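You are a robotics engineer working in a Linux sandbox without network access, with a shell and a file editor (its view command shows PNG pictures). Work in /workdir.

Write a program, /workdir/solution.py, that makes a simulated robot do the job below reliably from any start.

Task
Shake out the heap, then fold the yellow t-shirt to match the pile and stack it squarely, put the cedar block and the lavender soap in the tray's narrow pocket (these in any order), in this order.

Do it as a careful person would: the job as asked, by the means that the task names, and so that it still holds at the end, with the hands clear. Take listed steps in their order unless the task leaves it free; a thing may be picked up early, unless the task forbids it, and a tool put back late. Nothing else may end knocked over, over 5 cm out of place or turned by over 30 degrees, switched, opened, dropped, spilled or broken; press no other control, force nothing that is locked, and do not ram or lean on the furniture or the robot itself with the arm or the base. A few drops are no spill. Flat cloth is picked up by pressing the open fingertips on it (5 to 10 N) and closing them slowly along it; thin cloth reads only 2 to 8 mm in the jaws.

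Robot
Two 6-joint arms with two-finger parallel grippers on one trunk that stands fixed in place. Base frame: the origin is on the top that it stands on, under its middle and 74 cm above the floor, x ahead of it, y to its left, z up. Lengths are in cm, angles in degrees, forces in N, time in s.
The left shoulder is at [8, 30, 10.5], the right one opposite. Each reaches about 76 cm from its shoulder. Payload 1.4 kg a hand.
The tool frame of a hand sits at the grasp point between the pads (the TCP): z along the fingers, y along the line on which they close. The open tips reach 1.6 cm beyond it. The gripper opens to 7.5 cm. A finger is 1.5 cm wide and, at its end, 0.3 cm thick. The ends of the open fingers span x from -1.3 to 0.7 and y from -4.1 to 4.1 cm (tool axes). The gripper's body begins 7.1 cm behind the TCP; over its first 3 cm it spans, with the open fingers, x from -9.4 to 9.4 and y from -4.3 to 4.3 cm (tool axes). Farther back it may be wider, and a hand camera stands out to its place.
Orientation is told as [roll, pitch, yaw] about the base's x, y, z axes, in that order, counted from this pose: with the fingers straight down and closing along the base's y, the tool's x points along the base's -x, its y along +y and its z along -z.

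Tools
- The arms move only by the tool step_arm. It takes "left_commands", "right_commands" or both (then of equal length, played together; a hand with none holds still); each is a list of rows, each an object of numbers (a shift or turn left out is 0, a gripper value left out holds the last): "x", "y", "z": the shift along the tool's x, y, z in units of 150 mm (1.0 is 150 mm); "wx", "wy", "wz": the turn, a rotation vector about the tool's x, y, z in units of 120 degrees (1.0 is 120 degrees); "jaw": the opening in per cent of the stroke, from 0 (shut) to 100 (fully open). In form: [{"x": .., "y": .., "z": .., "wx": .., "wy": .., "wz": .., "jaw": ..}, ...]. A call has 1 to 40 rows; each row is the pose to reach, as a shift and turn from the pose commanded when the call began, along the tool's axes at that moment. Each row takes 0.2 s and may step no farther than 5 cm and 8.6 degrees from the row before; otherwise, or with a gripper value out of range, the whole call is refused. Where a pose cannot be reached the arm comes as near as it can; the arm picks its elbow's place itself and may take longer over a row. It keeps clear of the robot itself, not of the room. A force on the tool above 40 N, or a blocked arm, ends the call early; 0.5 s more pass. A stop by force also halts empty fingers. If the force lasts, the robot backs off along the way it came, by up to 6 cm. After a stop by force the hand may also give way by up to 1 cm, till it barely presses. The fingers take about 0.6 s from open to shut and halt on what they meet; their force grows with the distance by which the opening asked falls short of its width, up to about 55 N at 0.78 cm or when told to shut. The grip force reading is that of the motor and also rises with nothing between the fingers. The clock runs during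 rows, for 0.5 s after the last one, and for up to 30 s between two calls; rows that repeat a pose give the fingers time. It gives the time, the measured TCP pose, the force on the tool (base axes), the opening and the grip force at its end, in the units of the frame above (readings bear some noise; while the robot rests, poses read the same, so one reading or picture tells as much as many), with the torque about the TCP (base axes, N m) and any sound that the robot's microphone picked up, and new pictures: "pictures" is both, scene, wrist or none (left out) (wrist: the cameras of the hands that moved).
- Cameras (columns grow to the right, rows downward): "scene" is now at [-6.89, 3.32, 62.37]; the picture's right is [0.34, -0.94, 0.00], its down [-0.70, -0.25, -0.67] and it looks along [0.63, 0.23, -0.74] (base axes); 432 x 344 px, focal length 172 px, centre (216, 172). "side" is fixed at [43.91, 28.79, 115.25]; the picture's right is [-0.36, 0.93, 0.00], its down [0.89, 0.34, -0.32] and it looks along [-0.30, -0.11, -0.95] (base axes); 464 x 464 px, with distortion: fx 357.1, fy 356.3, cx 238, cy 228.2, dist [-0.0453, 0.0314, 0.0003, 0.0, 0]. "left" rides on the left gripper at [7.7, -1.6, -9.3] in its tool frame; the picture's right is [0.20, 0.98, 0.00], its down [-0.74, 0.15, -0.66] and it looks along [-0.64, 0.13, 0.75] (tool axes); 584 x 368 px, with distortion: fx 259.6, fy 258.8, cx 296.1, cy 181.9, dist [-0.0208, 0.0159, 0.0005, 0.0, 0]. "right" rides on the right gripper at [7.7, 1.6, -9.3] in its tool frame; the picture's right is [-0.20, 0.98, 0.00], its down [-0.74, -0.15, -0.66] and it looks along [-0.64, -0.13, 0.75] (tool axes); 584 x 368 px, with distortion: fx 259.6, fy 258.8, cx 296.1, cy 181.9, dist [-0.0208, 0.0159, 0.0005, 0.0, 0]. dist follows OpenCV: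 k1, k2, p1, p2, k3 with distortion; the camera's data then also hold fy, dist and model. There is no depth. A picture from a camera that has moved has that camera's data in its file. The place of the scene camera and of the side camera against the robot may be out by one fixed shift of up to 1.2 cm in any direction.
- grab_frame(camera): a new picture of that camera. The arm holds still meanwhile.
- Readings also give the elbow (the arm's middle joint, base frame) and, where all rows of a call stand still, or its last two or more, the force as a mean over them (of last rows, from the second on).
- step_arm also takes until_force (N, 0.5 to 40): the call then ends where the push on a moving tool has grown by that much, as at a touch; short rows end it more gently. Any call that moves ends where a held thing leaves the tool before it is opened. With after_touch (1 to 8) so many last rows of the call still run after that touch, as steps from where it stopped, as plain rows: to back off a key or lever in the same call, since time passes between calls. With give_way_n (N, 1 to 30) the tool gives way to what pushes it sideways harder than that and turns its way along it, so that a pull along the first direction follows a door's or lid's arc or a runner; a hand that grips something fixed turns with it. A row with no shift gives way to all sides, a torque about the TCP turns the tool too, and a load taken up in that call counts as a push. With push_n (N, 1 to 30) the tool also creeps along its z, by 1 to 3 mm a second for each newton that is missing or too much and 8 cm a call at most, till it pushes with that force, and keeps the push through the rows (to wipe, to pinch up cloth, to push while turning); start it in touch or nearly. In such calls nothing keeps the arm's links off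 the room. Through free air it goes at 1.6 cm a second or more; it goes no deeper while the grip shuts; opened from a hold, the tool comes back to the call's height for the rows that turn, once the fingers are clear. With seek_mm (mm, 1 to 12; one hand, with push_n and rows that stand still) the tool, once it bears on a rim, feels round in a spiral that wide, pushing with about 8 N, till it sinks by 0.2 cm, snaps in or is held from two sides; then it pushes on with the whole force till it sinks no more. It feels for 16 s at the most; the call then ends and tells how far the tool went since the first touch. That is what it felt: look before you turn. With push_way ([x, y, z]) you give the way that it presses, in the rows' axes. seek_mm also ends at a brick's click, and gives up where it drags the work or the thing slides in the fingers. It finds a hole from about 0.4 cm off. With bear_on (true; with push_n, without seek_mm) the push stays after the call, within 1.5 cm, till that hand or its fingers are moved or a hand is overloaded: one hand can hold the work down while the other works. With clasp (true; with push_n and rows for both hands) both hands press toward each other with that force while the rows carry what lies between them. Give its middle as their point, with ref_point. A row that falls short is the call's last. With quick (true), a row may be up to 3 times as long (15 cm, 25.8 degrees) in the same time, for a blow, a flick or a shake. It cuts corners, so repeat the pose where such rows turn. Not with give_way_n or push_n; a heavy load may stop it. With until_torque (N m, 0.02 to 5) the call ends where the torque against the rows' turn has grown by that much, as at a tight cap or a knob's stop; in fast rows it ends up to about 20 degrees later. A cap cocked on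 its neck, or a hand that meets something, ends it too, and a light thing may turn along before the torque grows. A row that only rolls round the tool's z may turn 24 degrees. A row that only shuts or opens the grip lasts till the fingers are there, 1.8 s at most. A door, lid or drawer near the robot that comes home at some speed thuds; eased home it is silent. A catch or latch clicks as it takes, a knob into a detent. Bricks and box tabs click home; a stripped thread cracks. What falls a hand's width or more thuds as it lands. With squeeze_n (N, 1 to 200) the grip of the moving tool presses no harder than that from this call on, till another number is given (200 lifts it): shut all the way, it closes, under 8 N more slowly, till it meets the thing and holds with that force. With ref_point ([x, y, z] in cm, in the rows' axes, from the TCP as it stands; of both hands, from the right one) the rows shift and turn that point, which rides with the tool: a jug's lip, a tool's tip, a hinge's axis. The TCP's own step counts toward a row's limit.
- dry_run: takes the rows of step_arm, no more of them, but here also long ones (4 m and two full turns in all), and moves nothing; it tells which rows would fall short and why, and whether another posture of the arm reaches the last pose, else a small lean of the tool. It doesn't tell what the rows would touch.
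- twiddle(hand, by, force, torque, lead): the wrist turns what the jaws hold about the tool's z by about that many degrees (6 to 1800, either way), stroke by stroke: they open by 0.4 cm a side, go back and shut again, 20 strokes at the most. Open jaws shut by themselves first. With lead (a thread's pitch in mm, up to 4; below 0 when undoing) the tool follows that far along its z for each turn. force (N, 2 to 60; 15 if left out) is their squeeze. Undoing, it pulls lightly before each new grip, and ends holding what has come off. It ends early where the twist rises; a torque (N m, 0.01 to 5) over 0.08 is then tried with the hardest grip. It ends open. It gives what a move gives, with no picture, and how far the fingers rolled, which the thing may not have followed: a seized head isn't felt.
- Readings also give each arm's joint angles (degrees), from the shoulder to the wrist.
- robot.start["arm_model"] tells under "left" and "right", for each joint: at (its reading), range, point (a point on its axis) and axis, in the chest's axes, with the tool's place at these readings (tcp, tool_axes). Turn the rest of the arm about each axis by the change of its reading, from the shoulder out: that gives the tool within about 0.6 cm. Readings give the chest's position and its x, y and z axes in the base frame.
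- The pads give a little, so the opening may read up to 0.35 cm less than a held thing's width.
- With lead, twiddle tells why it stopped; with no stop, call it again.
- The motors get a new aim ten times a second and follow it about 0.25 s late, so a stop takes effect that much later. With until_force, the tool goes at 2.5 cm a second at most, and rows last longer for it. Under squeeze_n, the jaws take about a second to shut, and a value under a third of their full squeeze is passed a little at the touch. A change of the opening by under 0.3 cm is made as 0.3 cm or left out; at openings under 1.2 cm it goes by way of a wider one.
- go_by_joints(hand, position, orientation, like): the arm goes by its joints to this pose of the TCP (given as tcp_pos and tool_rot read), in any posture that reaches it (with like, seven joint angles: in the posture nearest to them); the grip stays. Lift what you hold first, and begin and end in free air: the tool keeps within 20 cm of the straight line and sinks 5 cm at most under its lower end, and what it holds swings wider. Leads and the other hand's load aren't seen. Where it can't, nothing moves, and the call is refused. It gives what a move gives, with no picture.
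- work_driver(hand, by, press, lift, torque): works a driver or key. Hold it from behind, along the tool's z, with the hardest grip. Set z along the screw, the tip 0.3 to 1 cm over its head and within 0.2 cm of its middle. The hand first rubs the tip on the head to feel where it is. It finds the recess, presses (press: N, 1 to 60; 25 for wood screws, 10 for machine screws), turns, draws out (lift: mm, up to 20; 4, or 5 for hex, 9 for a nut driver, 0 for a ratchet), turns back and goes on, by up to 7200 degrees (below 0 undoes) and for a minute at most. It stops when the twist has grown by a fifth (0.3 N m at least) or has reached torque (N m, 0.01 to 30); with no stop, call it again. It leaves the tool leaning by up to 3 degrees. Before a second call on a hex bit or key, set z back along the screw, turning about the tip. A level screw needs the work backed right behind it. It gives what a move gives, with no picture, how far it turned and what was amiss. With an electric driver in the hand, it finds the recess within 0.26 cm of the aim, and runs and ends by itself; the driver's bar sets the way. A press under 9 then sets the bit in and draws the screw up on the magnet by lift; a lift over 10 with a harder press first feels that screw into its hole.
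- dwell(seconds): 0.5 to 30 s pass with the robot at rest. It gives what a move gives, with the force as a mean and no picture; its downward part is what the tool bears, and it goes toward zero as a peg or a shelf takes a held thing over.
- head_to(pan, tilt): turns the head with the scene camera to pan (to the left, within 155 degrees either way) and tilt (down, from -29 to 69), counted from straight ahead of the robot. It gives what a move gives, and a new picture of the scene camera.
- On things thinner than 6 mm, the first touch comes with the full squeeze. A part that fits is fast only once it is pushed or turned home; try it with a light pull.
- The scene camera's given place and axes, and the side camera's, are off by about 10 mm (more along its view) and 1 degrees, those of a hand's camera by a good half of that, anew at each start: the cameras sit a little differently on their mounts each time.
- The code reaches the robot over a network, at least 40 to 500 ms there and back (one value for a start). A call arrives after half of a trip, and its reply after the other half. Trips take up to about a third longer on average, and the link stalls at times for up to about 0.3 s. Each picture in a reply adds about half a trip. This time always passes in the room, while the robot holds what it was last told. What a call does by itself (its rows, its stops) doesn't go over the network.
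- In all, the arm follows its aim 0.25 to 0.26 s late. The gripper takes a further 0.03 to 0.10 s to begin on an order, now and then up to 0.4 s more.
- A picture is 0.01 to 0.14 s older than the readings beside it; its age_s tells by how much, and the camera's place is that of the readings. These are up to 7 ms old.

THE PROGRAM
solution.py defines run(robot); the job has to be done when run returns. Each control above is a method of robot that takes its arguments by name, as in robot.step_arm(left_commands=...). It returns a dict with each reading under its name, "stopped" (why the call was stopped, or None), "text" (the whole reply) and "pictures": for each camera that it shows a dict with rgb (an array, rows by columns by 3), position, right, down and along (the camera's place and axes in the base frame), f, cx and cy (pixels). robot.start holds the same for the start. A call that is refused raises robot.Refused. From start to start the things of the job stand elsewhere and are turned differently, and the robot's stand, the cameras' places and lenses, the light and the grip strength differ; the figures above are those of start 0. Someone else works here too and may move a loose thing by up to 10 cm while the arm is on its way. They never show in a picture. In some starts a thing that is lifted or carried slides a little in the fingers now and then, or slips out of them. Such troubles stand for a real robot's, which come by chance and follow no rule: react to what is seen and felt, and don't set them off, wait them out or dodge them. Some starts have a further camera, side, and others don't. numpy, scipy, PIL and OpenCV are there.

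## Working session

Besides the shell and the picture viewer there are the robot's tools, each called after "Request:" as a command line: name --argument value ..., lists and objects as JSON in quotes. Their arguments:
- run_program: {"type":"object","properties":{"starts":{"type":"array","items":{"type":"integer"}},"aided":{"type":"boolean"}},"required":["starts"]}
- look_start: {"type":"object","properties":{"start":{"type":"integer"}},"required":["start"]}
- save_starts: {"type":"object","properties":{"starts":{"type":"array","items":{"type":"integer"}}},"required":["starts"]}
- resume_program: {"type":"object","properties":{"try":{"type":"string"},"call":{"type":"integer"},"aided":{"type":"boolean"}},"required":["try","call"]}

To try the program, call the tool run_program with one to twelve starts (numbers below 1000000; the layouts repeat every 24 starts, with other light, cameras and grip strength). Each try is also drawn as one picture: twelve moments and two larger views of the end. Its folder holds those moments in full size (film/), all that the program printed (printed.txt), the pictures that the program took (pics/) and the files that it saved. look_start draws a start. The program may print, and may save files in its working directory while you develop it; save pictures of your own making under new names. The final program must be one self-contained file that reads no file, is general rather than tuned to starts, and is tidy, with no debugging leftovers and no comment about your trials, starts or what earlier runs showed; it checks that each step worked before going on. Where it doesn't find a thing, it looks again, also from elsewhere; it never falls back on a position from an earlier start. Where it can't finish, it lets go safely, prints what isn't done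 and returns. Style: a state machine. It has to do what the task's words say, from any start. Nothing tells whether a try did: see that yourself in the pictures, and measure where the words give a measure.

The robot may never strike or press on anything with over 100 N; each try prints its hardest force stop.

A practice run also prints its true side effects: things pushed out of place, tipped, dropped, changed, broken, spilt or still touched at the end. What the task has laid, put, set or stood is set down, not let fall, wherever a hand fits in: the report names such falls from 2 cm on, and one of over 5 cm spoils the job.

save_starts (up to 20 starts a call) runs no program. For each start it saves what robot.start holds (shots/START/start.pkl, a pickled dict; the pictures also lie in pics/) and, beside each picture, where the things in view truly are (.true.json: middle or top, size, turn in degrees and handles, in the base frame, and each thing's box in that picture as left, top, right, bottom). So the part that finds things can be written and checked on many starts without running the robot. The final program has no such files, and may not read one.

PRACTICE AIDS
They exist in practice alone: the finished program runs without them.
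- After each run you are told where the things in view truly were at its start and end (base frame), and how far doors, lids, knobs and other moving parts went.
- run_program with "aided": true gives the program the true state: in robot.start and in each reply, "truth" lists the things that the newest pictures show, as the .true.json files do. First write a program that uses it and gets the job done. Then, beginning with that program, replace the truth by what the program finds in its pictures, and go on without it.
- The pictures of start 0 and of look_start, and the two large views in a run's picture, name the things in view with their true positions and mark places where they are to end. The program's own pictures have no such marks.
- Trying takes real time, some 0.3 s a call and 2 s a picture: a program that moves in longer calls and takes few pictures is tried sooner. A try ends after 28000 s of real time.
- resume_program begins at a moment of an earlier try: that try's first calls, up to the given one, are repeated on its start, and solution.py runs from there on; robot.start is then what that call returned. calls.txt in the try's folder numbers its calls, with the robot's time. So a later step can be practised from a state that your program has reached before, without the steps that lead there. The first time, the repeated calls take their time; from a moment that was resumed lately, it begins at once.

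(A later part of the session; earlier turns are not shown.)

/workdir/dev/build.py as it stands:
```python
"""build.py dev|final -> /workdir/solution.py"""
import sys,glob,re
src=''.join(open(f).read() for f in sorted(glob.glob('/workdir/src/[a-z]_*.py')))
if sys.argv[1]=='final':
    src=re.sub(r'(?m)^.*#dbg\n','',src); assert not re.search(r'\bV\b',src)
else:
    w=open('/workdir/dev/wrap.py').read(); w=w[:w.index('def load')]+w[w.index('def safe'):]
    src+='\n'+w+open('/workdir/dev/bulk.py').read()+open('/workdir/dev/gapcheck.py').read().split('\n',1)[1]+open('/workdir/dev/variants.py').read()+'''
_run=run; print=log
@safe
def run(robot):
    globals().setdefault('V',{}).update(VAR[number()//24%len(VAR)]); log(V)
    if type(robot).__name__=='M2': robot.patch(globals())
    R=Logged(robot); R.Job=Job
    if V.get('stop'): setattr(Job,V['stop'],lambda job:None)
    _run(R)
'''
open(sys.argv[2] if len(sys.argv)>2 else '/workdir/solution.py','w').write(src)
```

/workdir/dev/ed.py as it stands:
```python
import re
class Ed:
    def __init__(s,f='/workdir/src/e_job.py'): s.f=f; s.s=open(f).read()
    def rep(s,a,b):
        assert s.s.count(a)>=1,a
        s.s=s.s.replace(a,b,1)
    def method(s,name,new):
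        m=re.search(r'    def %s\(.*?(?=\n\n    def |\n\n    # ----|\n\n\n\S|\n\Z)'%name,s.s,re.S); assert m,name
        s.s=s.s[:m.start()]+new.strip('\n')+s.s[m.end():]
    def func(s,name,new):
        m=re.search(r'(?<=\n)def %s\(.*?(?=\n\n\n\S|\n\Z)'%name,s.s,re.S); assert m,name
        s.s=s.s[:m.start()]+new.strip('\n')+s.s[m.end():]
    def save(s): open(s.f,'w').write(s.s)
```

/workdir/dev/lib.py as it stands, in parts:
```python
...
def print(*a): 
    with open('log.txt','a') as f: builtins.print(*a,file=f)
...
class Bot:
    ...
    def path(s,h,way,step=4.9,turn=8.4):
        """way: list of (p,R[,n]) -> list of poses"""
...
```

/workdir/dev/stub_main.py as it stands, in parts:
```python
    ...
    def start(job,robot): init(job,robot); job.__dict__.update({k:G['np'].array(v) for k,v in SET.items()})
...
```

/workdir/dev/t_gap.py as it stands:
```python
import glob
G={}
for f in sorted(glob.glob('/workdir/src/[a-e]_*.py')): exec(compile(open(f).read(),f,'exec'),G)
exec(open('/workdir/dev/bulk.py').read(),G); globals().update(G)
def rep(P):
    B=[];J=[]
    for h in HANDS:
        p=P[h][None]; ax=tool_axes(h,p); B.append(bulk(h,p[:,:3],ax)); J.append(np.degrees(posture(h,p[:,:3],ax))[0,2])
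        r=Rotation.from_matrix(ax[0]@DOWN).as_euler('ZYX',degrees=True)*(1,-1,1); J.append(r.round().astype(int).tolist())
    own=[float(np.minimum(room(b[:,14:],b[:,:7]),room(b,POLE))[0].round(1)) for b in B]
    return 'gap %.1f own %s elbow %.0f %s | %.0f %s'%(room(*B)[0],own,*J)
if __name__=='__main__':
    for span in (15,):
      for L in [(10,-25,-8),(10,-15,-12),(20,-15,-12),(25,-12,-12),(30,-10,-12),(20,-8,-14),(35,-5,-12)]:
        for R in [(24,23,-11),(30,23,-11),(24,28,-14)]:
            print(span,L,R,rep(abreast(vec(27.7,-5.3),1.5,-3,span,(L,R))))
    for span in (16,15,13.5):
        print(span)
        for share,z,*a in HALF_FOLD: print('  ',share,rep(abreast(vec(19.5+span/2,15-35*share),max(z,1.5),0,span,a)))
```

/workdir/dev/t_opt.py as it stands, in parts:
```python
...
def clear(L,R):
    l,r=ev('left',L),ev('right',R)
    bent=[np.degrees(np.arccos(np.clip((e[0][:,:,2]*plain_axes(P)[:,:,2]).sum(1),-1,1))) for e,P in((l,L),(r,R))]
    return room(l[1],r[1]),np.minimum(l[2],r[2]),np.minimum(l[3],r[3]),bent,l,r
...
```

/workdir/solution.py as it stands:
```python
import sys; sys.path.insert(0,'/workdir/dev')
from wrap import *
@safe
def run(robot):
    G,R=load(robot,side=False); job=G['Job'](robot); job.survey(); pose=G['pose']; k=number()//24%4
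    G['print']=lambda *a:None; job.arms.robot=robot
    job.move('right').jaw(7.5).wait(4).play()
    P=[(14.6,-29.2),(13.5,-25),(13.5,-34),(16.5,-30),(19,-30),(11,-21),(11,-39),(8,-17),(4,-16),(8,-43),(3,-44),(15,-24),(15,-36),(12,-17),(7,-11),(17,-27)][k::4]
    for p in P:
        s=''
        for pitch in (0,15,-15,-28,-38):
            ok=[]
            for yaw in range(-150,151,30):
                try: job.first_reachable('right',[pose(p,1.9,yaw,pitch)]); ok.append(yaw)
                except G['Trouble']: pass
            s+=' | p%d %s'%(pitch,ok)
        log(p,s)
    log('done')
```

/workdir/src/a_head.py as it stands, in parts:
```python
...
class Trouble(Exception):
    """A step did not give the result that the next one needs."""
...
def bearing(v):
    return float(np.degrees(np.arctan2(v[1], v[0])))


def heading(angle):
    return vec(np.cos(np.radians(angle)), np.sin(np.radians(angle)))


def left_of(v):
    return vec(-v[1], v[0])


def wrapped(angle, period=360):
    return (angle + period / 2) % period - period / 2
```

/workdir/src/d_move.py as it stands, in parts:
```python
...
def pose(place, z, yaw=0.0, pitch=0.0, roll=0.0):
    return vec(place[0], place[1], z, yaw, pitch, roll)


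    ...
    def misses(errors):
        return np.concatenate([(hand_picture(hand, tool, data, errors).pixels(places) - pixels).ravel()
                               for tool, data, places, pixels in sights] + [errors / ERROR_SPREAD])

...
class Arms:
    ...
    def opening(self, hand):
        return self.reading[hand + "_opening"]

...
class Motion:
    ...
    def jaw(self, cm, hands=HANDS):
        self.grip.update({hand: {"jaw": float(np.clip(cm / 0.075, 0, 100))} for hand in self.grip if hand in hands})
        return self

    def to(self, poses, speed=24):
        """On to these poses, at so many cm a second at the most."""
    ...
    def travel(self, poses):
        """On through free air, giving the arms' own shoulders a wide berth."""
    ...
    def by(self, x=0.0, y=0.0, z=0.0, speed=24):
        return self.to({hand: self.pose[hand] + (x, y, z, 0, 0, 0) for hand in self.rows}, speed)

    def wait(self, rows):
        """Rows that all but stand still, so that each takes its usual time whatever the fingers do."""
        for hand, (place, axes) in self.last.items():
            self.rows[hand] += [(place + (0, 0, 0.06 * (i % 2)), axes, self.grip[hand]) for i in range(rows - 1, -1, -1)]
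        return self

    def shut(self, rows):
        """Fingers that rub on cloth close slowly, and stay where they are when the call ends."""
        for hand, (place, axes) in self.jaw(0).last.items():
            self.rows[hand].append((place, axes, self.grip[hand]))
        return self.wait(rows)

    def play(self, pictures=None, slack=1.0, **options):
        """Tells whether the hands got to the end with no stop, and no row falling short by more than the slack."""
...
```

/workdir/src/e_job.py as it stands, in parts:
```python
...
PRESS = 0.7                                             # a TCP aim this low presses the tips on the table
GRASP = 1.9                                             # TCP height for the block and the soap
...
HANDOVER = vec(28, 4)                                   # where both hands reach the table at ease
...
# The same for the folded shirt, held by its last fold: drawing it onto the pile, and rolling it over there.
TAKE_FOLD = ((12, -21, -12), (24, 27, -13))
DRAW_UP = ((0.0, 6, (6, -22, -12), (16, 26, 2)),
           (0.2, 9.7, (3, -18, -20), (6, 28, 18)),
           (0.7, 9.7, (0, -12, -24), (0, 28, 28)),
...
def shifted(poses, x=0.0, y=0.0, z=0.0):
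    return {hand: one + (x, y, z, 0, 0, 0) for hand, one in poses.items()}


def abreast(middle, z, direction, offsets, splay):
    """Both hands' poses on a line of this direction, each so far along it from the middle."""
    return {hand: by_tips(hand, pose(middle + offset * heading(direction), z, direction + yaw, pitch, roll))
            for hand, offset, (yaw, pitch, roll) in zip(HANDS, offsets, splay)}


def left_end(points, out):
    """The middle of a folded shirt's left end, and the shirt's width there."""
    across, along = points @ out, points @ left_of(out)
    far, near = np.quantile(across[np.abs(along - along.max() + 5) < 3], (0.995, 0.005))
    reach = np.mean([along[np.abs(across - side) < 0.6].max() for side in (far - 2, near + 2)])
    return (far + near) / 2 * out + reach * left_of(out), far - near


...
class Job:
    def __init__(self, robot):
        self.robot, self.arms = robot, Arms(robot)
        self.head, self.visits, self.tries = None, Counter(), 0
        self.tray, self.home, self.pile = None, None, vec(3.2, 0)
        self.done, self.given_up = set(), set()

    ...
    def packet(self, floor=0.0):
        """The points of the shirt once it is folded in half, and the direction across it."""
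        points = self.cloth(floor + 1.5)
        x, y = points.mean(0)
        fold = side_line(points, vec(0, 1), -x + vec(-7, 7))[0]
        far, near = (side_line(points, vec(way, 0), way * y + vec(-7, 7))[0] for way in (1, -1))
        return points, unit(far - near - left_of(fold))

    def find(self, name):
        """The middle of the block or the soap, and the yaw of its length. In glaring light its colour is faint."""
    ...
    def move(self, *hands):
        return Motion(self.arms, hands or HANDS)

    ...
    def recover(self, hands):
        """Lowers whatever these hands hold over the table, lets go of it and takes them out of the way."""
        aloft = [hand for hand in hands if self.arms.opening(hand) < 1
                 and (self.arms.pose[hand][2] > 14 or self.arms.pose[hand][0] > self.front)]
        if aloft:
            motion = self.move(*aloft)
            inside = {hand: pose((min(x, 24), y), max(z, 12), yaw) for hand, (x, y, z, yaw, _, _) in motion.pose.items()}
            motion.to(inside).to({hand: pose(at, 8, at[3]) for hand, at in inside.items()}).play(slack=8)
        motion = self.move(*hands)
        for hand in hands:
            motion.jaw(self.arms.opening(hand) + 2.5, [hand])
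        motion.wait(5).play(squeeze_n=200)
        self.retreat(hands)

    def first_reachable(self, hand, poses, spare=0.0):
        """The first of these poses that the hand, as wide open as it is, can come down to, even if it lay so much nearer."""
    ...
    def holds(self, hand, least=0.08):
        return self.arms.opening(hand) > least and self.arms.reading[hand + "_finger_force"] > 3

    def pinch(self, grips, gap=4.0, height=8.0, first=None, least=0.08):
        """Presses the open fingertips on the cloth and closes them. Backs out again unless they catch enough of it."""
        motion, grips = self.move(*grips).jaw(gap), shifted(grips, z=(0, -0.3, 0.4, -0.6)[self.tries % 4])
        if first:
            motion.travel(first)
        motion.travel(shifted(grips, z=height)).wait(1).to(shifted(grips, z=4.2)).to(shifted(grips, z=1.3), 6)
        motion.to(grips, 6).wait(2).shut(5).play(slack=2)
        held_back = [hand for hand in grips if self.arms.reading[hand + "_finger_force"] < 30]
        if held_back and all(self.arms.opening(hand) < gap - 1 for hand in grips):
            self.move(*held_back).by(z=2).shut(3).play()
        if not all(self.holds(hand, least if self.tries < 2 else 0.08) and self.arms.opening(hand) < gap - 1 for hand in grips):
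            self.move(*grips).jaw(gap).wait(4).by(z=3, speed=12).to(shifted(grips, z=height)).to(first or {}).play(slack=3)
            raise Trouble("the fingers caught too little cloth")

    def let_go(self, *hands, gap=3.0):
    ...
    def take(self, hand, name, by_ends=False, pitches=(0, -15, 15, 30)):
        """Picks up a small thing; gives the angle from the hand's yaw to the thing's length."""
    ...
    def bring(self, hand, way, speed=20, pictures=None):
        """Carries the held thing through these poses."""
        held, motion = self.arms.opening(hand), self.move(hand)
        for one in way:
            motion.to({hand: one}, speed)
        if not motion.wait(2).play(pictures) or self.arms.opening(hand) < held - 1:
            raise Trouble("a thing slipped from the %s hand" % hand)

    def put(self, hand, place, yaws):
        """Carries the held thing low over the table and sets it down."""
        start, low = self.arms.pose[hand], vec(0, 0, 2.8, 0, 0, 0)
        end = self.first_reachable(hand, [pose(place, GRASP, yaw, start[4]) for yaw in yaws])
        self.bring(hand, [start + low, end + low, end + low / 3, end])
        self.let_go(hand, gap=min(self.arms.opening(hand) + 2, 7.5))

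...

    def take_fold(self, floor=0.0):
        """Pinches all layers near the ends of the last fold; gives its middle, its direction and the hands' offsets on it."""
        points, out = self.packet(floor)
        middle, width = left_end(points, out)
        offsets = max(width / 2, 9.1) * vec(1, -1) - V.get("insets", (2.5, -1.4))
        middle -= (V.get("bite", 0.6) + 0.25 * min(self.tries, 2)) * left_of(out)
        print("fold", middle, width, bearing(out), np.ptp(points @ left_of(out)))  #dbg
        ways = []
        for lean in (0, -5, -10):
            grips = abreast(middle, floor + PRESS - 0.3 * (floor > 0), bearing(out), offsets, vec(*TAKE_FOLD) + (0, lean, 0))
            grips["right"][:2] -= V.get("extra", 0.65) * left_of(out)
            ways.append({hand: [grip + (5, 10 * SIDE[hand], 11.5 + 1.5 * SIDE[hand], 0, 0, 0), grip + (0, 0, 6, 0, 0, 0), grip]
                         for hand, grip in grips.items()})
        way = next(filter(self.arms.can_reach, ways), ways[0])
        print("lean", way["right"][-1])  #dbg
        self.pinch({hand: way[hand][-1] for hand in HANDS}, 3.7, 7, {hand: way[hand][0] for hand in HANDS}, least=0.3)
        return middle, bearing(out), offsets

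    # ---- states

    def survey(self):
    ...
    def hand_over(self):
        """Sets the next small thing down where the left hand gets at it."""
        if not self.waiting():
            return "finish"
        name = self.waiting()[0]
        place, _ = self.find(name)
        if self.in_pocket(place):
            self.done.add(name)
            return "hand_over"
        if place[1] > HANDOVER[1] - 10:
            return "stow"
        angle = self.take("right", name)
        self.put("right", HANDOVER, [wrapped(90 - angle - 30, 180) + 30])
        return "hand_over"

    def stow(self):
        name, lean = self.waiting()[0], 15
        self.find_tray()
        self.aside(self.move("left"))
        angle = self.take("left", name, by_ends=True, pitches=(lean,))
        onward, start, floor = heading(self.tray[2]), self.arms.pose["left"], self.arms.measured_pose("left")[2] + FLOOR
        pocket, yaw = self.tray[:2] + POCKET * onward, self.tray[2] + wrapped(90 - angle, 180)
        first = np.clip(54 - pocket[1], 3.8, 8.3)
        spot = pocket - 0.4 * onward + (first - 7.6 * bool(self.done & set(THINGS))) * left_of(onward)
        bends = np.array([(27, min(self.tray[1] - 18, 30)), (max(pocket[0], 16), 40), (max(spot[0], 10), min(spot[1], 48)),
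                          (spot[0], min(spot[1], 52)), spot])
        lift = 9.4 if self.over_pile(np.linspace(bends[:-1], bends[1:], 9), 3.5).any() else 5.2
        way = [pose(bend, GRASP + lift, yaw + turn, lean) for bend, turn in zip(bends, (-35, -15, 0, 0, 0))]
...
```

View /workdir/out/a.png

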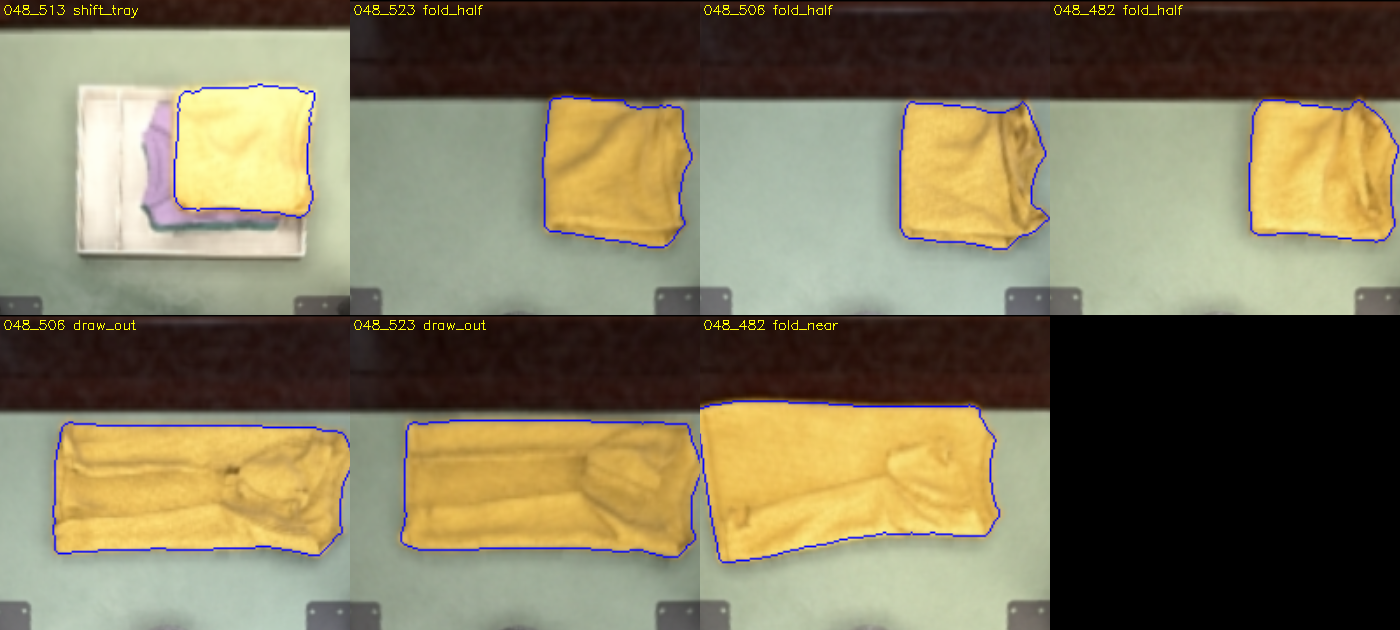

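```bash
cd /workdir/dev; cat > /tmp/t2.py <<'E'
import sys; sys.path.insert(0,'/workdir/dev')
from t_gap import *
for mid,z in ((vec(26,-3),.7),(vec(28,-3),.7),(vec(28,4),5.1)):
  for d in (-6,0,4):
    for dl,dr in (((0,0,0),(0,0,0)),((0,0,0),(8,0,0)),((0,0,0),(16,0,0)),((0,0,0),(0,-5,0)),((0,0,0),(8,-5,0)),((0,0,0),(16,-5,0)),((0,0,0),(16,-10,0))):
        add=max(0,-2-d)
        sp=vec(*TAKE_FOLD)+np.array([dl,dr])+(add,0,0)
        print(mid,d,dr,rep(abreast(mid,z,d,9.1*vec(1,-1)-(2.5,-1.4),sp)))
E
python3 /tmp/t2.py; for s in 480 482 484 486 488 490 513 515 519 523 506; do [ -f ../runs/048_start$s/log.txt ] && { echo $s; grep -E "^(fold|lean) " ../runs/048_start$s/log.txt | cut -c1-110; }; done; ls ../runs | grep 048
```

```text
[26. -3.] -6 (0, 0, 0) gap 4.5 own [19.3, 1.0] elbow 54 [10, -21, -12] | 105 [22, 27, -13]
[26. -3.] -6 (8, 0, 0) gap 4.9 own [19.3, 2.3] elbow 54 [10, -21, -12] | 108 [30, 27, -13]
[26. -3.] -6 (16, 0, 0) gap 5.2 own [19.3, 3.9] elbow 54 [10, -21, -12] | 112 [38, 27, -13]
[26. -3.] -6 (0, -5, 0) gap 3.7 own [19.3, 1.5] elbow 54 [10, -21, -12] | 101 [22, 22, -13]
[26. -3.] -6 (8, -5, 0) gap 4.2 own [19.3, 2.7] elbow 54 [10, -21, -12] | 104 [30, 22, -13]
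[26. -3.] -6 (16, -5, 0) gap 4.7 own [19.3, 4.2] elbow 54 [10, -21, -12] | 107 [38, 22, -13]
[26. -3.] -6 (16, -10, 0) gap 4.1 own [19.3, 4.5] elbow 54 [10, -21, -12] | 103 [38, 17, -13]
[26. -3.] 0 (0, 0, 0) gap 4.3 own [19.7, 1.7] elbow 58 [12, -21, -12] | 108 [24, 27, -13]
[26. -3.] 0 (8, 0, 0) gap 4.7 own [19.7, 3.2] elbow 58 [12, -21, -12] | 111 [32, 27, -13]
[26. -3.] 0 (16, 0, 0) gap 5.1 own [19.7, 4.9] elbow 58 [12, -21, -12] | 114 [40, 27, -13]
[26. -3.] 0 (0, -5, 0) gap 3.5 own [19.7, 2.2] elbow 58 [12, -21, -12] | 104 [24, 22, -13]
[26. -3.] 0 (8, -5, 0) gap 4.0 own [19.7, 3.5] elbow 58 [12, -21, -12] | 107 [32, 22, -13]
[26. -3.] 0 (16, -5, 0) gap 4.5 own [19.7, 5.1] elbow 58 [12, -21, -12] | 110 [40, 22, -13]
[26. -3.] 0 (16, -10, 0) gap 4.0 own [19.7, 5.4] elbow 58 [12, -21, -12] | 105 [40, 17, -13]
[26. -3.] 4 (0, 0, 0) gap 4.3 own [20.6, 2.8] elbow 63 [16, -21, -12] | 111 [28, 27, -13]
[26. -3.] 4 (8, 0, 0) gap 4.7 own [20.6, 4.5] elbow 63 [16, -21, -12] | 114 [36, 27, -13]
[26. -3.] 4 (16, 0, 0) gap 5.1 own [20.6, 6.2] elbow 63 [16, -21, -12] | 117 [44, 27, -13]
[26. -3.] 4 (0, -5, 0) gap 3.5 own [20.6, 3.2] elbow 63 [16, -21, -12] | 107 [28, 22, -13]
[26. -3.] 4 (8, -5, 0) gap 4.0 own [20.6, 4.7] elbow 63 [16, -21, -12] | 110 [36, 22, -13]
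[26. -3.] 4 (16, -5, 0) gap 4.5 own [20.6, 6.3] elbow 63 [16, -21, -12] | 112 [44, 22, -13]
[26. -3.] 4 (16, -10, 0) gap 4.0 own [20.6, 6.5] elbow 63 [16, -21, -12] | 108 [44, 17, -13]
[28. -3.] -6 (0, 0, 0) gap 4.5 own [18.7, 2.7] elbow 46 [10, -21, -12] | 104 [22, 27, -13]
[28. -3.] -6 (8, 0, 0) gap 4.9 own [18.7, 3.9] elbow 46 [10, -21, -12] | 108 [30, 27, -13]
[28. -3.] -6 (16, 0, 0) gap 5.2 own [18.7, 5.4] elbow 46 [10, -21, -12] | 111 [38, 27, -13]
[28. -3.] -6 (0, -5, 0) gap 3.7 own [18.7, 3.2] elbow 46 [10, -21, -12] | 100 [22, 22, -13]
[28. -3.] -6 (8, -5, 0) gap 4.2 own [18.7, 4.3] elbow 46 [10, -21, -12] | 103 [30, 22, -13]
[28. -3.] -6 (16, -5, 0) gap 4.7 own [18.7, 5.7] elbow 46 [10, -21, -12] | 106 [38, 22, -13]
[28. -3.] -6 (16, -10, 0) gap 4.1 own [18.7, 6.1] elbow 46 [10, -21, -12] | 101 [38, 17, -13]
[28. -3.] 0 (0, 0, 0) gap 4.3 own [19.1, 3.3] elbow 50 [12, -21, -12] | 107 [24, 27, -13]
[28. -3.] 0 (8, 0, 0) gap 4.7 own [19.1, 4.7] elbow 50 [12, -21, -12] | 110 [32, 27, -13]
[28. -3.] 0 (16, 0, 0) gap 5.1 own [19.1, 6.3] elbow 50 [12, -21, -12] | 114 [40, 27, -13]
[28. -3.] 0 (0, -5, 0) gap 3.5 own [19.1, 3.8] elbow 50 [12, -21, -12] | 103 [24, 22, -13]
[28. -3.] 0 (8, -5, 0) gap 4.0 own [19.1, 5.1] elbow 50 [12, -21, -12] | 106 [32, 22, -13]
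[28. -3.] 0 (16, -5, 0) gap 4.5 own [19.1, 6.5] elbow 50 [12, -21, -12] | 109 [40, 22, -13]
[28. -3.] 0 (16, -10, 0) gap 4.0 own [19.1, 6.9] elbow 50 [12, -21, -12] | 104 [40, 17, -13]
[28. -3.] 4 (0, 0, 0) gap 4.3 own [20.1, 4.3] elbow 56 [16, -21, -12] | 110 [28, 27, -13]
[28. -3.] 4 (8, 0, 0) gap 4.7 own [20.1, 5.9] elbow 56 [16, -21, -12] | 113 [36, 27, -13]
[28. -3.] 4 (16, 0, 0) gap 5.1 own [20.1, 7.5] elbow 56 [16, -21, -12] | 116 [44, 27, -13]
[28. -3.] 4 (0, -5, 0) gap 3.5 own [20.1, 4.7] elbow 56 [16, -21, -12] | 106 [28, 22, -13]
[28. -3.] 4 (8, -5, 0) gap 4.0 own [20.1, 6.1] elbow 56 [16, -21, -12] | 109 [36, 22, -13]
[28. -3.] 4 (16, -5, 0) gap 4.5 own [20.1, 7.7] elbow 56 [16, -21, -12] | 111 [44, 22, -13]
[28. -3.] 4 (16, -10, 0) gap 4.0 own [20.1, 7.9] elbow 56 [16, -21, -12] | 106 [44, 17, -13]
[28.  4.] -6 (0, 0, 0) gap 2.7 own [15.9, 3.5] elbow 56 [10, -21, -12] | 79 [22, 27, -13]
[28.  4.] -6 (8, 0, 0) gap 3.5 own [15.9, 3.6] elbow 56 [10, -21, -12] | 83 [30, 27, -13]
[28.  4.] -6 (16, 0, 0) gap 4.4 own [15.9, 4.2] elbow 56 [10, -21, -12] | 87 [38, 27, -13]
[28.  4.] -6 (0, -5, 0) gap 2.0 own [15.9, 4.5] elbow 56 [10, -21, -12] | 74 [22, 22, -13]
[28.  4.] -6 (8, -5, 0) gap 2.5 own [15.9, 4.6] elbow 56 [10, -21, -12] | 78 [30, 22, -13]
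[28.  4.] -6 (16, -5, 0) gap 3.2 own [15.9, 5.1] elbow 56 [10, -21, -12] | 81 [38, 22, -13]
[28.  4.] -6 (16, -10, 0) gap 2.1 own [15.9, 6.0] elbow 56 [10, -21, -12] | 76 [38, 17, -13]
[28.  4.] 0 (0, 0, 0) gap 4.1 own [16.2, 3.3] elbow 59 [12, -21, -12] | 82 [24, 27, -13]
[28.  4.] 0 (8, 0, 0) gap 4.7 own [16.2, 3.7] elbow 59 [12, -21, -12] | 86 [32, 27, -13]
[28.  4.] 0 (16, 0, 0) gap 5.1 own [16.2, 4.5] elbow 59 [12, -21, -12] | 90 [40, 27, -13]
[28.  4.] 0 (0, -5, 0) gap 3.4 own [16.2, 4.3] elbow 59 [12, -21, -12] | 78 [24, 22, -13]
[28.  4.] 0 (8, -5, 0) gap 3.9 own [16.2, 4.6] elbow 59 [12, -21, -12] | 81 [32, 22, -13]
[28.  4.] 0 (16, -5, 0) gap 4.4 own [16.2, 5.3] elbow 59 [12, -21, -12] | 85 [40, 22, -13]
[28.  4.] 0 (16, -10, 0) gap 3.3 own [16.2, 6.2] elbow 59 [12, -21, -12] | 79 [40, 17, -13]
[28.  4.] 4 (0, 0, 0) gap 4.3 own [17.1, 3.4] elbow 63 [16, -21, -12] | 86 [28, 27, -13]
[28.  4.] 4 (8, 0, 0) gap 4.7 own [17.1, 4.1] elbow 63 [16, -21, -12] | 90 [36, 27, -13]
[28.  4.] 4 (16, 0, 0) gap 5.1 own [17.1, 5.2] elbow 63 [16, -21, -12] | 93 [44, 27, -13]
[28.  4.] 4 (0, -5, 0) gap 3.5 own [17.1, 4.4] elbow 63 [16, -21, -12] | 81 [28, 22, -13]
[28.  4.] 4 (8, -5, 0) gap 4.0 own [17.1, 5.0] elbow 63 [16, -21, -12] | 84 [36, 22, -13]
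[28.  4.] 4 (16, -5, 0) gap 4.5 own [17.1, 5.9] elbow 63 [16, -21, -12] | 88 [44, 22, -13]
[28.  4.] 4 (16, -10, 0) gap 4.0 own [17.1, 6.7] elbow 63 [16, -21, -12] | 82 [44, 17, -13]
482
fold [26.67920524 -5.51503196] 19.854280307114635 -3.705175059988742 21.304385626973787
lean [ 17.3392153   -5.52054072   0.7         20.29482494  27.
fold [27.5718964  -1.61865435] 17.480448667671613 -3.447925678958531 20.88388174280595
lean [ 19.05766825  -1.71584337   5.1         20.55207432  27.
488
fold [28.43923902 -6.44164054] 18.463695734089974 -5.669190936528209 21.188192929134424
lean [ 19.79643857  -6.19573173   0.7         18.33080906  27.
fold [27.94956692 -0.93328747] 18.032846655167496 -4.966085299351426 20.81259256653308
lean [ 19.43575255  -0.80486826   5.1         19.0339147   27.
490
fold [27.93699959 -5.12932896] 18.229429203955455 -4.637903378013594 21.497245913585886
lean [ 19.4079229   -5.04848768   0.7         19.36209662  27.
fold [28.18753042 -1.88602576] 18.21088078700532 -1.2324359139654282 19.809956393661615
lean [ 19.67798464  -2.31216777   5.1         22.76756409  27.
513
fold [28.26310692 -5.3143009 ] 17.34014541387389 -2.274606495091539 20.741825847778294
lean [ 19.7526541   -5.58581413   0.7         21.7253935   27.
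fold [24.35468662 -1.55513639] 10.17894582622801 8.646876612858785 21.08248823787986
lean [ 16.0498192   -3.43415307   5.1         32.64687661  27.
fold [27.19154591 -1.81861461] 13.730933258887855 -1.9906825711799903 19.95718070102891
lean [ 18.68254304  -2.13229709   5.1         22.00931743  27.
fold [28.54840703 -2.59123355] 14.3144601779114 -11.1289657067314 21.29268064599873
lean [ 20.21823213  -1.52198553   5.1         12.87103429  22.
fold [28.5300932  -2.58615841] 14.265965203622205 -11.289376266730958 21.32367049492908
lean [ 20.20294451  -1.49359268   5.1         12.71062373  22.
519
fold [28.33322746 -5.43996236] 18.503037546717962 -2.8536199558038002 21.18477606526306
lean [ 19.66913453  -5.61791589   0.7         21.14638004  27.
fold [27.74550983 -1.19715392] 18.32316027942151 -1.4804651090172543 20.654632647771894
lean [ 19.17807804  -1.58500443   5.1         22.51953489  27.
fold [27.63182845 -1.57139078] 18.460259787721768 -1.6191787029427367 20.322277176414424
lean [ 18.99496039  -1.93656138   5.1         22.3808213   27.
fold [27.92679163 -1.80951684] 18.082321007611885 -2.66338236455078 20.29205487863573
lean [ 19.41469242  -2.02327727   5.1         21.33661764  27.
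523
fold [27.20642237 -4.6554245 ] 20.2430542372112 -6.9674230312689405 21.3216601953841
lean [ 17.9292136   -4.03203712   0.7         17.03257697  17.
fold [27.36475222 -4.61275336] 20.41148994799939 -10.658990899212696 21.313990105084844
lean [ 18.06416505  -3.37776501   0.7         13.3410091   17.
fold [27.14251615 -4.75642389] 20.261595036823124 -9.448198117722985 21.454573763092384
lean [ 17.64796044  -3.79384959   0.7         14.55180188  27.
fold [27.18490061 -4.73277732] 20.15572947263385 -10.55021998679187 21.45695843046467
lean [ 18.00770408  -3.53886204   0.7         13.44978001  17.
506
fold [25.85646453 -5.38210138] 19.809047621775974 -3.455964241434713 21.814169106314747
lean [ 16.5391621   -5.42959804   0.7         20.54403576  27.
fold [26.00674675 -4.97563027] 19.114770778813288 -4.883431092923184 21.291860330725925
lean [ 17.03703092  -4.82055645   0.7         19.11656891  27.
fold [26.26467221 -4.70983285] 19.167600155668193 -5.6311060231179875 21.05991863862094
lean [ 17.27145642  -4.43513434   0.7         18.36889398  27.
fold [28.72219171 -1.99750837] 19.474380592499017 -2.5232036727799056 20.791672834700034
lean [ 19.57406842  -2.20404202   5.1         21.47679633  27.
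048_start482
048_start488
048_start490
048_start492
048_start494
048_start497
048_start506
048_start513
048_start519
048_start520
048_start523
048_start524
```

```bash
cd /workdir/dev; python3 - <<'E'
from ed import Ed
e=Ed('/workdir/src/d_move.py')
e.method('jaw','''    def jaw(self, cm):
        """Sets the opening from here on: one for all hands, or one for each."""
        openings = np.broadcast_to(cm, len(self.grip))
        self.grip = {hand: {"jaw": float(np.clip(one / 0.075, 0, 100))} for hand, one in zip(self.grip, openings)}
        return self
''')
e.save()
e=Ed('/workdir/src/e_job.py')
e.rep('''        motion = self.move(*hands)
        for hand in hands:
            motion.jaw(self.arms.opening(hand) + 2.5, [hand])
        motion.wait(5).play(squeeze_n=200)
''','''        self.move(*hands).jaw([self.arms.opening(hand) + 2.5 for hand in hands]).wait(5).play(squeeze_n=200)
''')
e.rep("self.head, self.visits, self.tries = None, Counter(), 0","self.head, self.visits, self.misses, self.tries = None, Counter(), Counter(), 0")
e.rep('''        if held_back and all(self.arms.opening(hand) < gap - 1 for hand in grips):
            self.move(*held_back).by(z=2).shut(3).play()
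        if not all(self.holds(hand, least if self.tries < 2 else 0.08) and self.arms.opening(hand) < gap - 1 for hand in grips):
            self.move(*grips).jaw(gap).wait(4).by(z=3, speed=12).to(shifted(grips, z=height)).to(first or {}).play(slack=3)
            raise Trouble("the fingers caught too little cloth")
''','''        shut = all(self.arms.opening(hand) < np.min(gap) - 1 for hand in grips)
        if held_back and shut:
            self.move(*held_back).by(z=2).shut(3).play()
        missed = [hand for hand in grips if shut and not self.holds(hand, least if self.tries < 2 else 0.08)]
        if missed or not shut:
            self.misses.update(missed)
            self.move(*grips).jaw(gap).wait(4).by(z=3, speed=12).to(shifted(grips, z=height)).to(first or {}).play(slack=3)
            raise Trouble("the fingers caught too little cloth")
        self.misses.clear()
''')
e.method('take_fold','''    def take_fold(self, floor=0.0):
        """Pinches all layers near the ends of the last fold; gives its middle, its direction and the hands' offsets on it."""
        points, out = self.packet(floor)
        middle, width = left_end(points, out)
        offsets, ways = max(width / 2, 9.1) * vec(1, -1) - (2.5, -1.4), []
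        deeper = 0.25 * np.minimum([self.misses[hand] for hand in HANDS], 2)
        print("fold", middle, width, bearing(out), np.ptp(points @ left_of(out)), deeper)  #dbg
        for turn, lean in ((0, 0), (8, 0), (16, -5)):
            splay = vec(*TAKE_FOLD) + (max(-3 - bearing(out), 0), 0, 0) + [(0, 0, 0), (turn, lean, 0)]
            grips = abreast(middle, floor + PRESS - 0.3 * (floor > 0), bearing(out), offsets, splay)
            for hand, bite in zip(HANDS, FOLD_BITES + deeper):
                grips[hand][:2] -= bite * left_of(out)
            ways.append({hand: [grip + (5, 10 * SIDE[hand], 11.5 + 1.5 * SIDE[hand], 0, 0, 0), grip + (0, 0, 6, 0, 0, 0), grip]
                         for hand, grip in grips.items()})
        way = next(filter(self.arms.can_reach, ways), ways[-1])
        print("lean", way["right"][-1])  #dbg
        first, grips = ({hand: way[hand][i] for hand in HANDS} for i in (0, -1))
        self.pinch(grips, V.get("gaps", FOLD_GAPS) + 2 * deeper, 7, first, least=0.3)
        return middle - FOLD_BITES[0] * left_of(out), bearing(out), offsets
''')
e.rep('''TAKE_FOLD = ((12, -21, -12), (24, 27, -13))
''','''TAKE_FOLD = ((12, -21, -12), (24, 27, -13))
FOLD_BITES, FOLD_GAPS = vec(0.6, 1.25), vec(3.7, 4.3)   # how far inside that fold each hand comes down, and how wide open
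''')
e.method('take','''    def take(self, hand, name, by_ends=False, leans=LEANS):
        """Picks up a small thing; gives the angle from the hand's yaw to the thing's length."""
        self.move(hand).jaw(7.5).wait(4).play(squeeze_n=200)
        place, along = self.find(name)
        yaws = sorted((wrapped(along + turn) for turn in (90, -90)), key=abs)
        if not by_ends:
            yaws = sorted((wrapped(along + turn) for turn in (0, 180)), key=abs) + yaws
        grip = self.first_reachable(hand, [pose(place + back * heading(yaw + off), GRASP, yaw + off, pitch)
                                           for group in leans for off in (0, 15, -15, 30, -30)
                                           for pitch, back in group for yaw in yaws])
        print("take", name, place.round(1), along, grip[3:])  #dbg
        motion = self.move(hand).travel({hand: grip + (0, 0, 9, 0, 0, 0)}).wait(1).to({hand: grip + (0, 0, 4, 0, 0, 0)})
        whole = motion.to({hand: grip}, 8).wait(1).jaw(0).wait(6).play(squeeze_n=35)
        if not whole or not 1.5 < self.arms.opening(hand) < np.hypot(THINGS[name][0], 0 if by_ends else THINGS[name][1]) + 0.4:
            raise Trouble("the fingers missed the %s" % name)
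        return 90 * round(wrapped(along - grip[3], 180) / 90)
''')
e.rep('''V = {}
''','''# Ways to take a small thing: the pitch, and how far the TCP stays back from its middle. The last are for an arm's foot.
LEANS = ((0, 0), (-15, 0), (15, 0), (30, 0)), ((-28, 0), (-38, 0.8), (-38, 2.0))
V = {}
''')
e.rep('''pitches=(lean,))''','''leans=[[(lean, 0)]])''')
e.rep('''[pose(place, GRASP, yaw, start[4]) for yaw in yaws])
        self.bring(hand, [start + low, end + low, end + low / 3, end])
''','''[pose(place, GRASP, yaw, start[4]) for yaw in (*yaws, start[3])])
        self.bring(hand, [start + low, np.r_[max(start[0], 24), start[1:]] + low, end + low, end + low / 3, end])
''')
e.rep('''        if place[1] > HANDOVER[1] - 10:
            return "stow"
        angle = self.take("right", name)
        self.put("right", HANDOVER, [wrapped(90 - angle - 30, 180) + 30])
''','''        if np.linalg.norm(place - HANDOVER) < 12 or self.visits["hand_over"] > 16:
            return "stow"
        hand = "left" if place[1] > 0 else "right"
        angle = self.take(hand, name)
        self.put(hand, HANDOVER, [wrapped(90 - angle + 30 * SIDE[hand], 180) - 30 * SIDE[hand]])
''')
e.save()
E
cat > variants.py <<'E'
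VAR=[dict()]
E
python3 build.py dev; cd ..; FRONT=36.9 python3 dev/mock2.py 0 2>&1 | tail -5; grep -E "fold |lean|Trouble|take |Not|edges" /tmp/mock_start0/log.txt | cut -c1-150; grep -n "490" dev/*.sh | head -2; grep -nE "take |stow|hand_over" runs/048_start490/log.txt | cut -c1-140 | head -20
```

```text
mock time 308.0
[17] step clear_area/take t=28.6 real=0 | r [24.0,-42.0,14.9] [0,0,0] F[0,1,0] o7.5 g50
take block [ 30. -20.] 20 [20.  0.  0.]
[19] step clear_area/take t=32.5 real=0 | r [30.0,-20.0,1.8] [0,0,20] F[0,1,0] o0.5 g50
[23] step clear_area/take t=39.6 real=0 | r [24.0,-42.0,14.9] [0,0,0] F[0,1,0] o7.5 g50
take soap [ 20. -22.] 20 [20.  0.  0.]
[25] step clear_area/take t=43.5 real=0 | r [20.0,-22.0,1.8] [0,0,20] F[0,1,0] o0.5 g50
fold [24.58441708 -4.48150713] 18.761630593626037 0.48910620211244027 21.078196632887426 [0. 0.]
lean [ 15.82127136  -5.76542991   0.7         24.4891062   27.
fold [23.44825821 -4.105676  ] 17.517491619517877 0.607504993671235 19.352294880146825 [0. 0.]
lean [ 14.96858387  -5.4047272    5.1         24.60750499  27.
The shirt's edges lie within 7.0 cm of the pile's.
[111] step hand_over/take t=239.2 real=2 | r [24.0,-42.0,14.9] [0,0,0] F[0,1,0] o7.5 g50
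take block [ 32.4 -35. ] 20 [20.  0.  0.]
[113] step hand_over/take t=242.9 real=2 | r [32.4,-35.0,1.8] [0,0,20] F[0,1,0] o0.5 g50
[123] step stow/take t=256.4 real=2 | l [24.0,42.0,14.9] [0,0,0] F[1,0,0] o7.5 g50
take block [28.  4.] 20 [-70.  15.   0.]
[125] step stow/take t=260.5 real=2 | l [28.0,4.0,1.9] [0,-15,-70] F[1,0,0] o0.5 g50
[131] step hand_over/take t=273.6 real=2 | r [24.0,-42.0,14.9] [0,0,0] F[0,1,0] o7.5 g50
take soap [ 24.5 -35. ] 20 [20.  0.  0.]
[133] step hand_over/take t=277.1 real=2 | r [24.5,-35.0,1.8] [0,0,20] F[0,1,0] o0.5 g50
[143] step stow/take t=290.6 real=2 | l [24.0,42.0,14.9] [0,0,0] F[1,0,0] o7.5 g50
take soap [28.  4.] 20 [-70.  15.   0.]
[145] step stow/take t=294.7 real=2 | l [28.0,4.0,1.9] [0,-15,-70] F[1,0,0] o0.5 g50
Not done: the shirt is not in its place.
20:[17] step clear_area/take t=37.0 real=57 | r [23.9,-42.2,14.7] [0,0,0] F[-2,1,-2] o7.44 g0
21:take block [ 33.3 -18.9] 80 [80.  0.  0.]
22:[20] step clear_area/take t=43.5 real=66 | r [33.1,-18.6,2.2] [0,-1,80] F[-1,-1,2] o3.12 g32
25:[24] step clear_area/take t=53.0 real=80 | r [24.2,-42.4,15.0] [0,0,0] F[1,0,1] o7.5 g0
26:take soap [ 21.3 -22.2] 112 [-68.   0.   0.]
27:[27] step clear_area/take t=60.6 real=89 | r [21.3,-21.9,2.1] [0,0,-68] F[2,0,1] o0.0 g0
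37:[37] step clear_area/take t=73.8 real=104 | r [24.1,-42.2,14.8] [0,0,0] F[0,1,0] o7.5 g0
100:[101] step clear_area/take t=101.2 real=158 | r [24.0,-42.3,14.9] [0,0,0] F[0,1,0] o7.5 g0
163:[165] step clear_area/take t=128.5 real=211 | r [24.2,-42.3,14.9] [0,0,0] F[0,-1,0] o7.5 g0
348:[313] head hand_over/find/view/look t=394.8 real=2017
350:[315] step hand_over/take t=397.5 real=2021 | r [24.2,-42.3,14.9] [0,0,0] F[1,0,0] o7.5 g0
352:take block [ 40.1 -34.7] 8 [8. 0. 0.]
353:[319] step hand_over/take t=404.2 real=2031 | r [40.2,-34.9,2.2] [0,0,8] F[-1,0,2] o3.15 g31
354:[321] step hand_over/put/bring t=407.2 real=2036 STOP:stopped in row 5 (right hand): the held thing left the tool; the commanded pose is
355:hand_over: a thing slipped from the right hand
364:[331] step hand_over/take t=419.5 real=2052 | r [24.2,-42.5,14.8] [0,0,0] F[1,-1,0] o7.47 g0
366:take block [ 37.8 -27.3] 42 [42.  0.  0.]
367:[335] step hand_over/take t=426.8 real=2064 | r [37.9,-27.1,2.3] [0,-1,42] F[1,0,2] o3.12 g32
368:[337] step hand_over/put/bring t=430.8 real=2072 | r [27.4,4.6,2.6] [0,-1,89] F[1,0,2] o3.12 g31
369:[338] step hand_over/put/let_go/aside t=434.6 real=2077 | r [24.2,-42.4,14.7] [-1,0,0] F[0,1,-2] o5.13 g0
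```

```bash
cd /workdir; cp solution.py dev/sol_050.py
```

```text
(no output)
```

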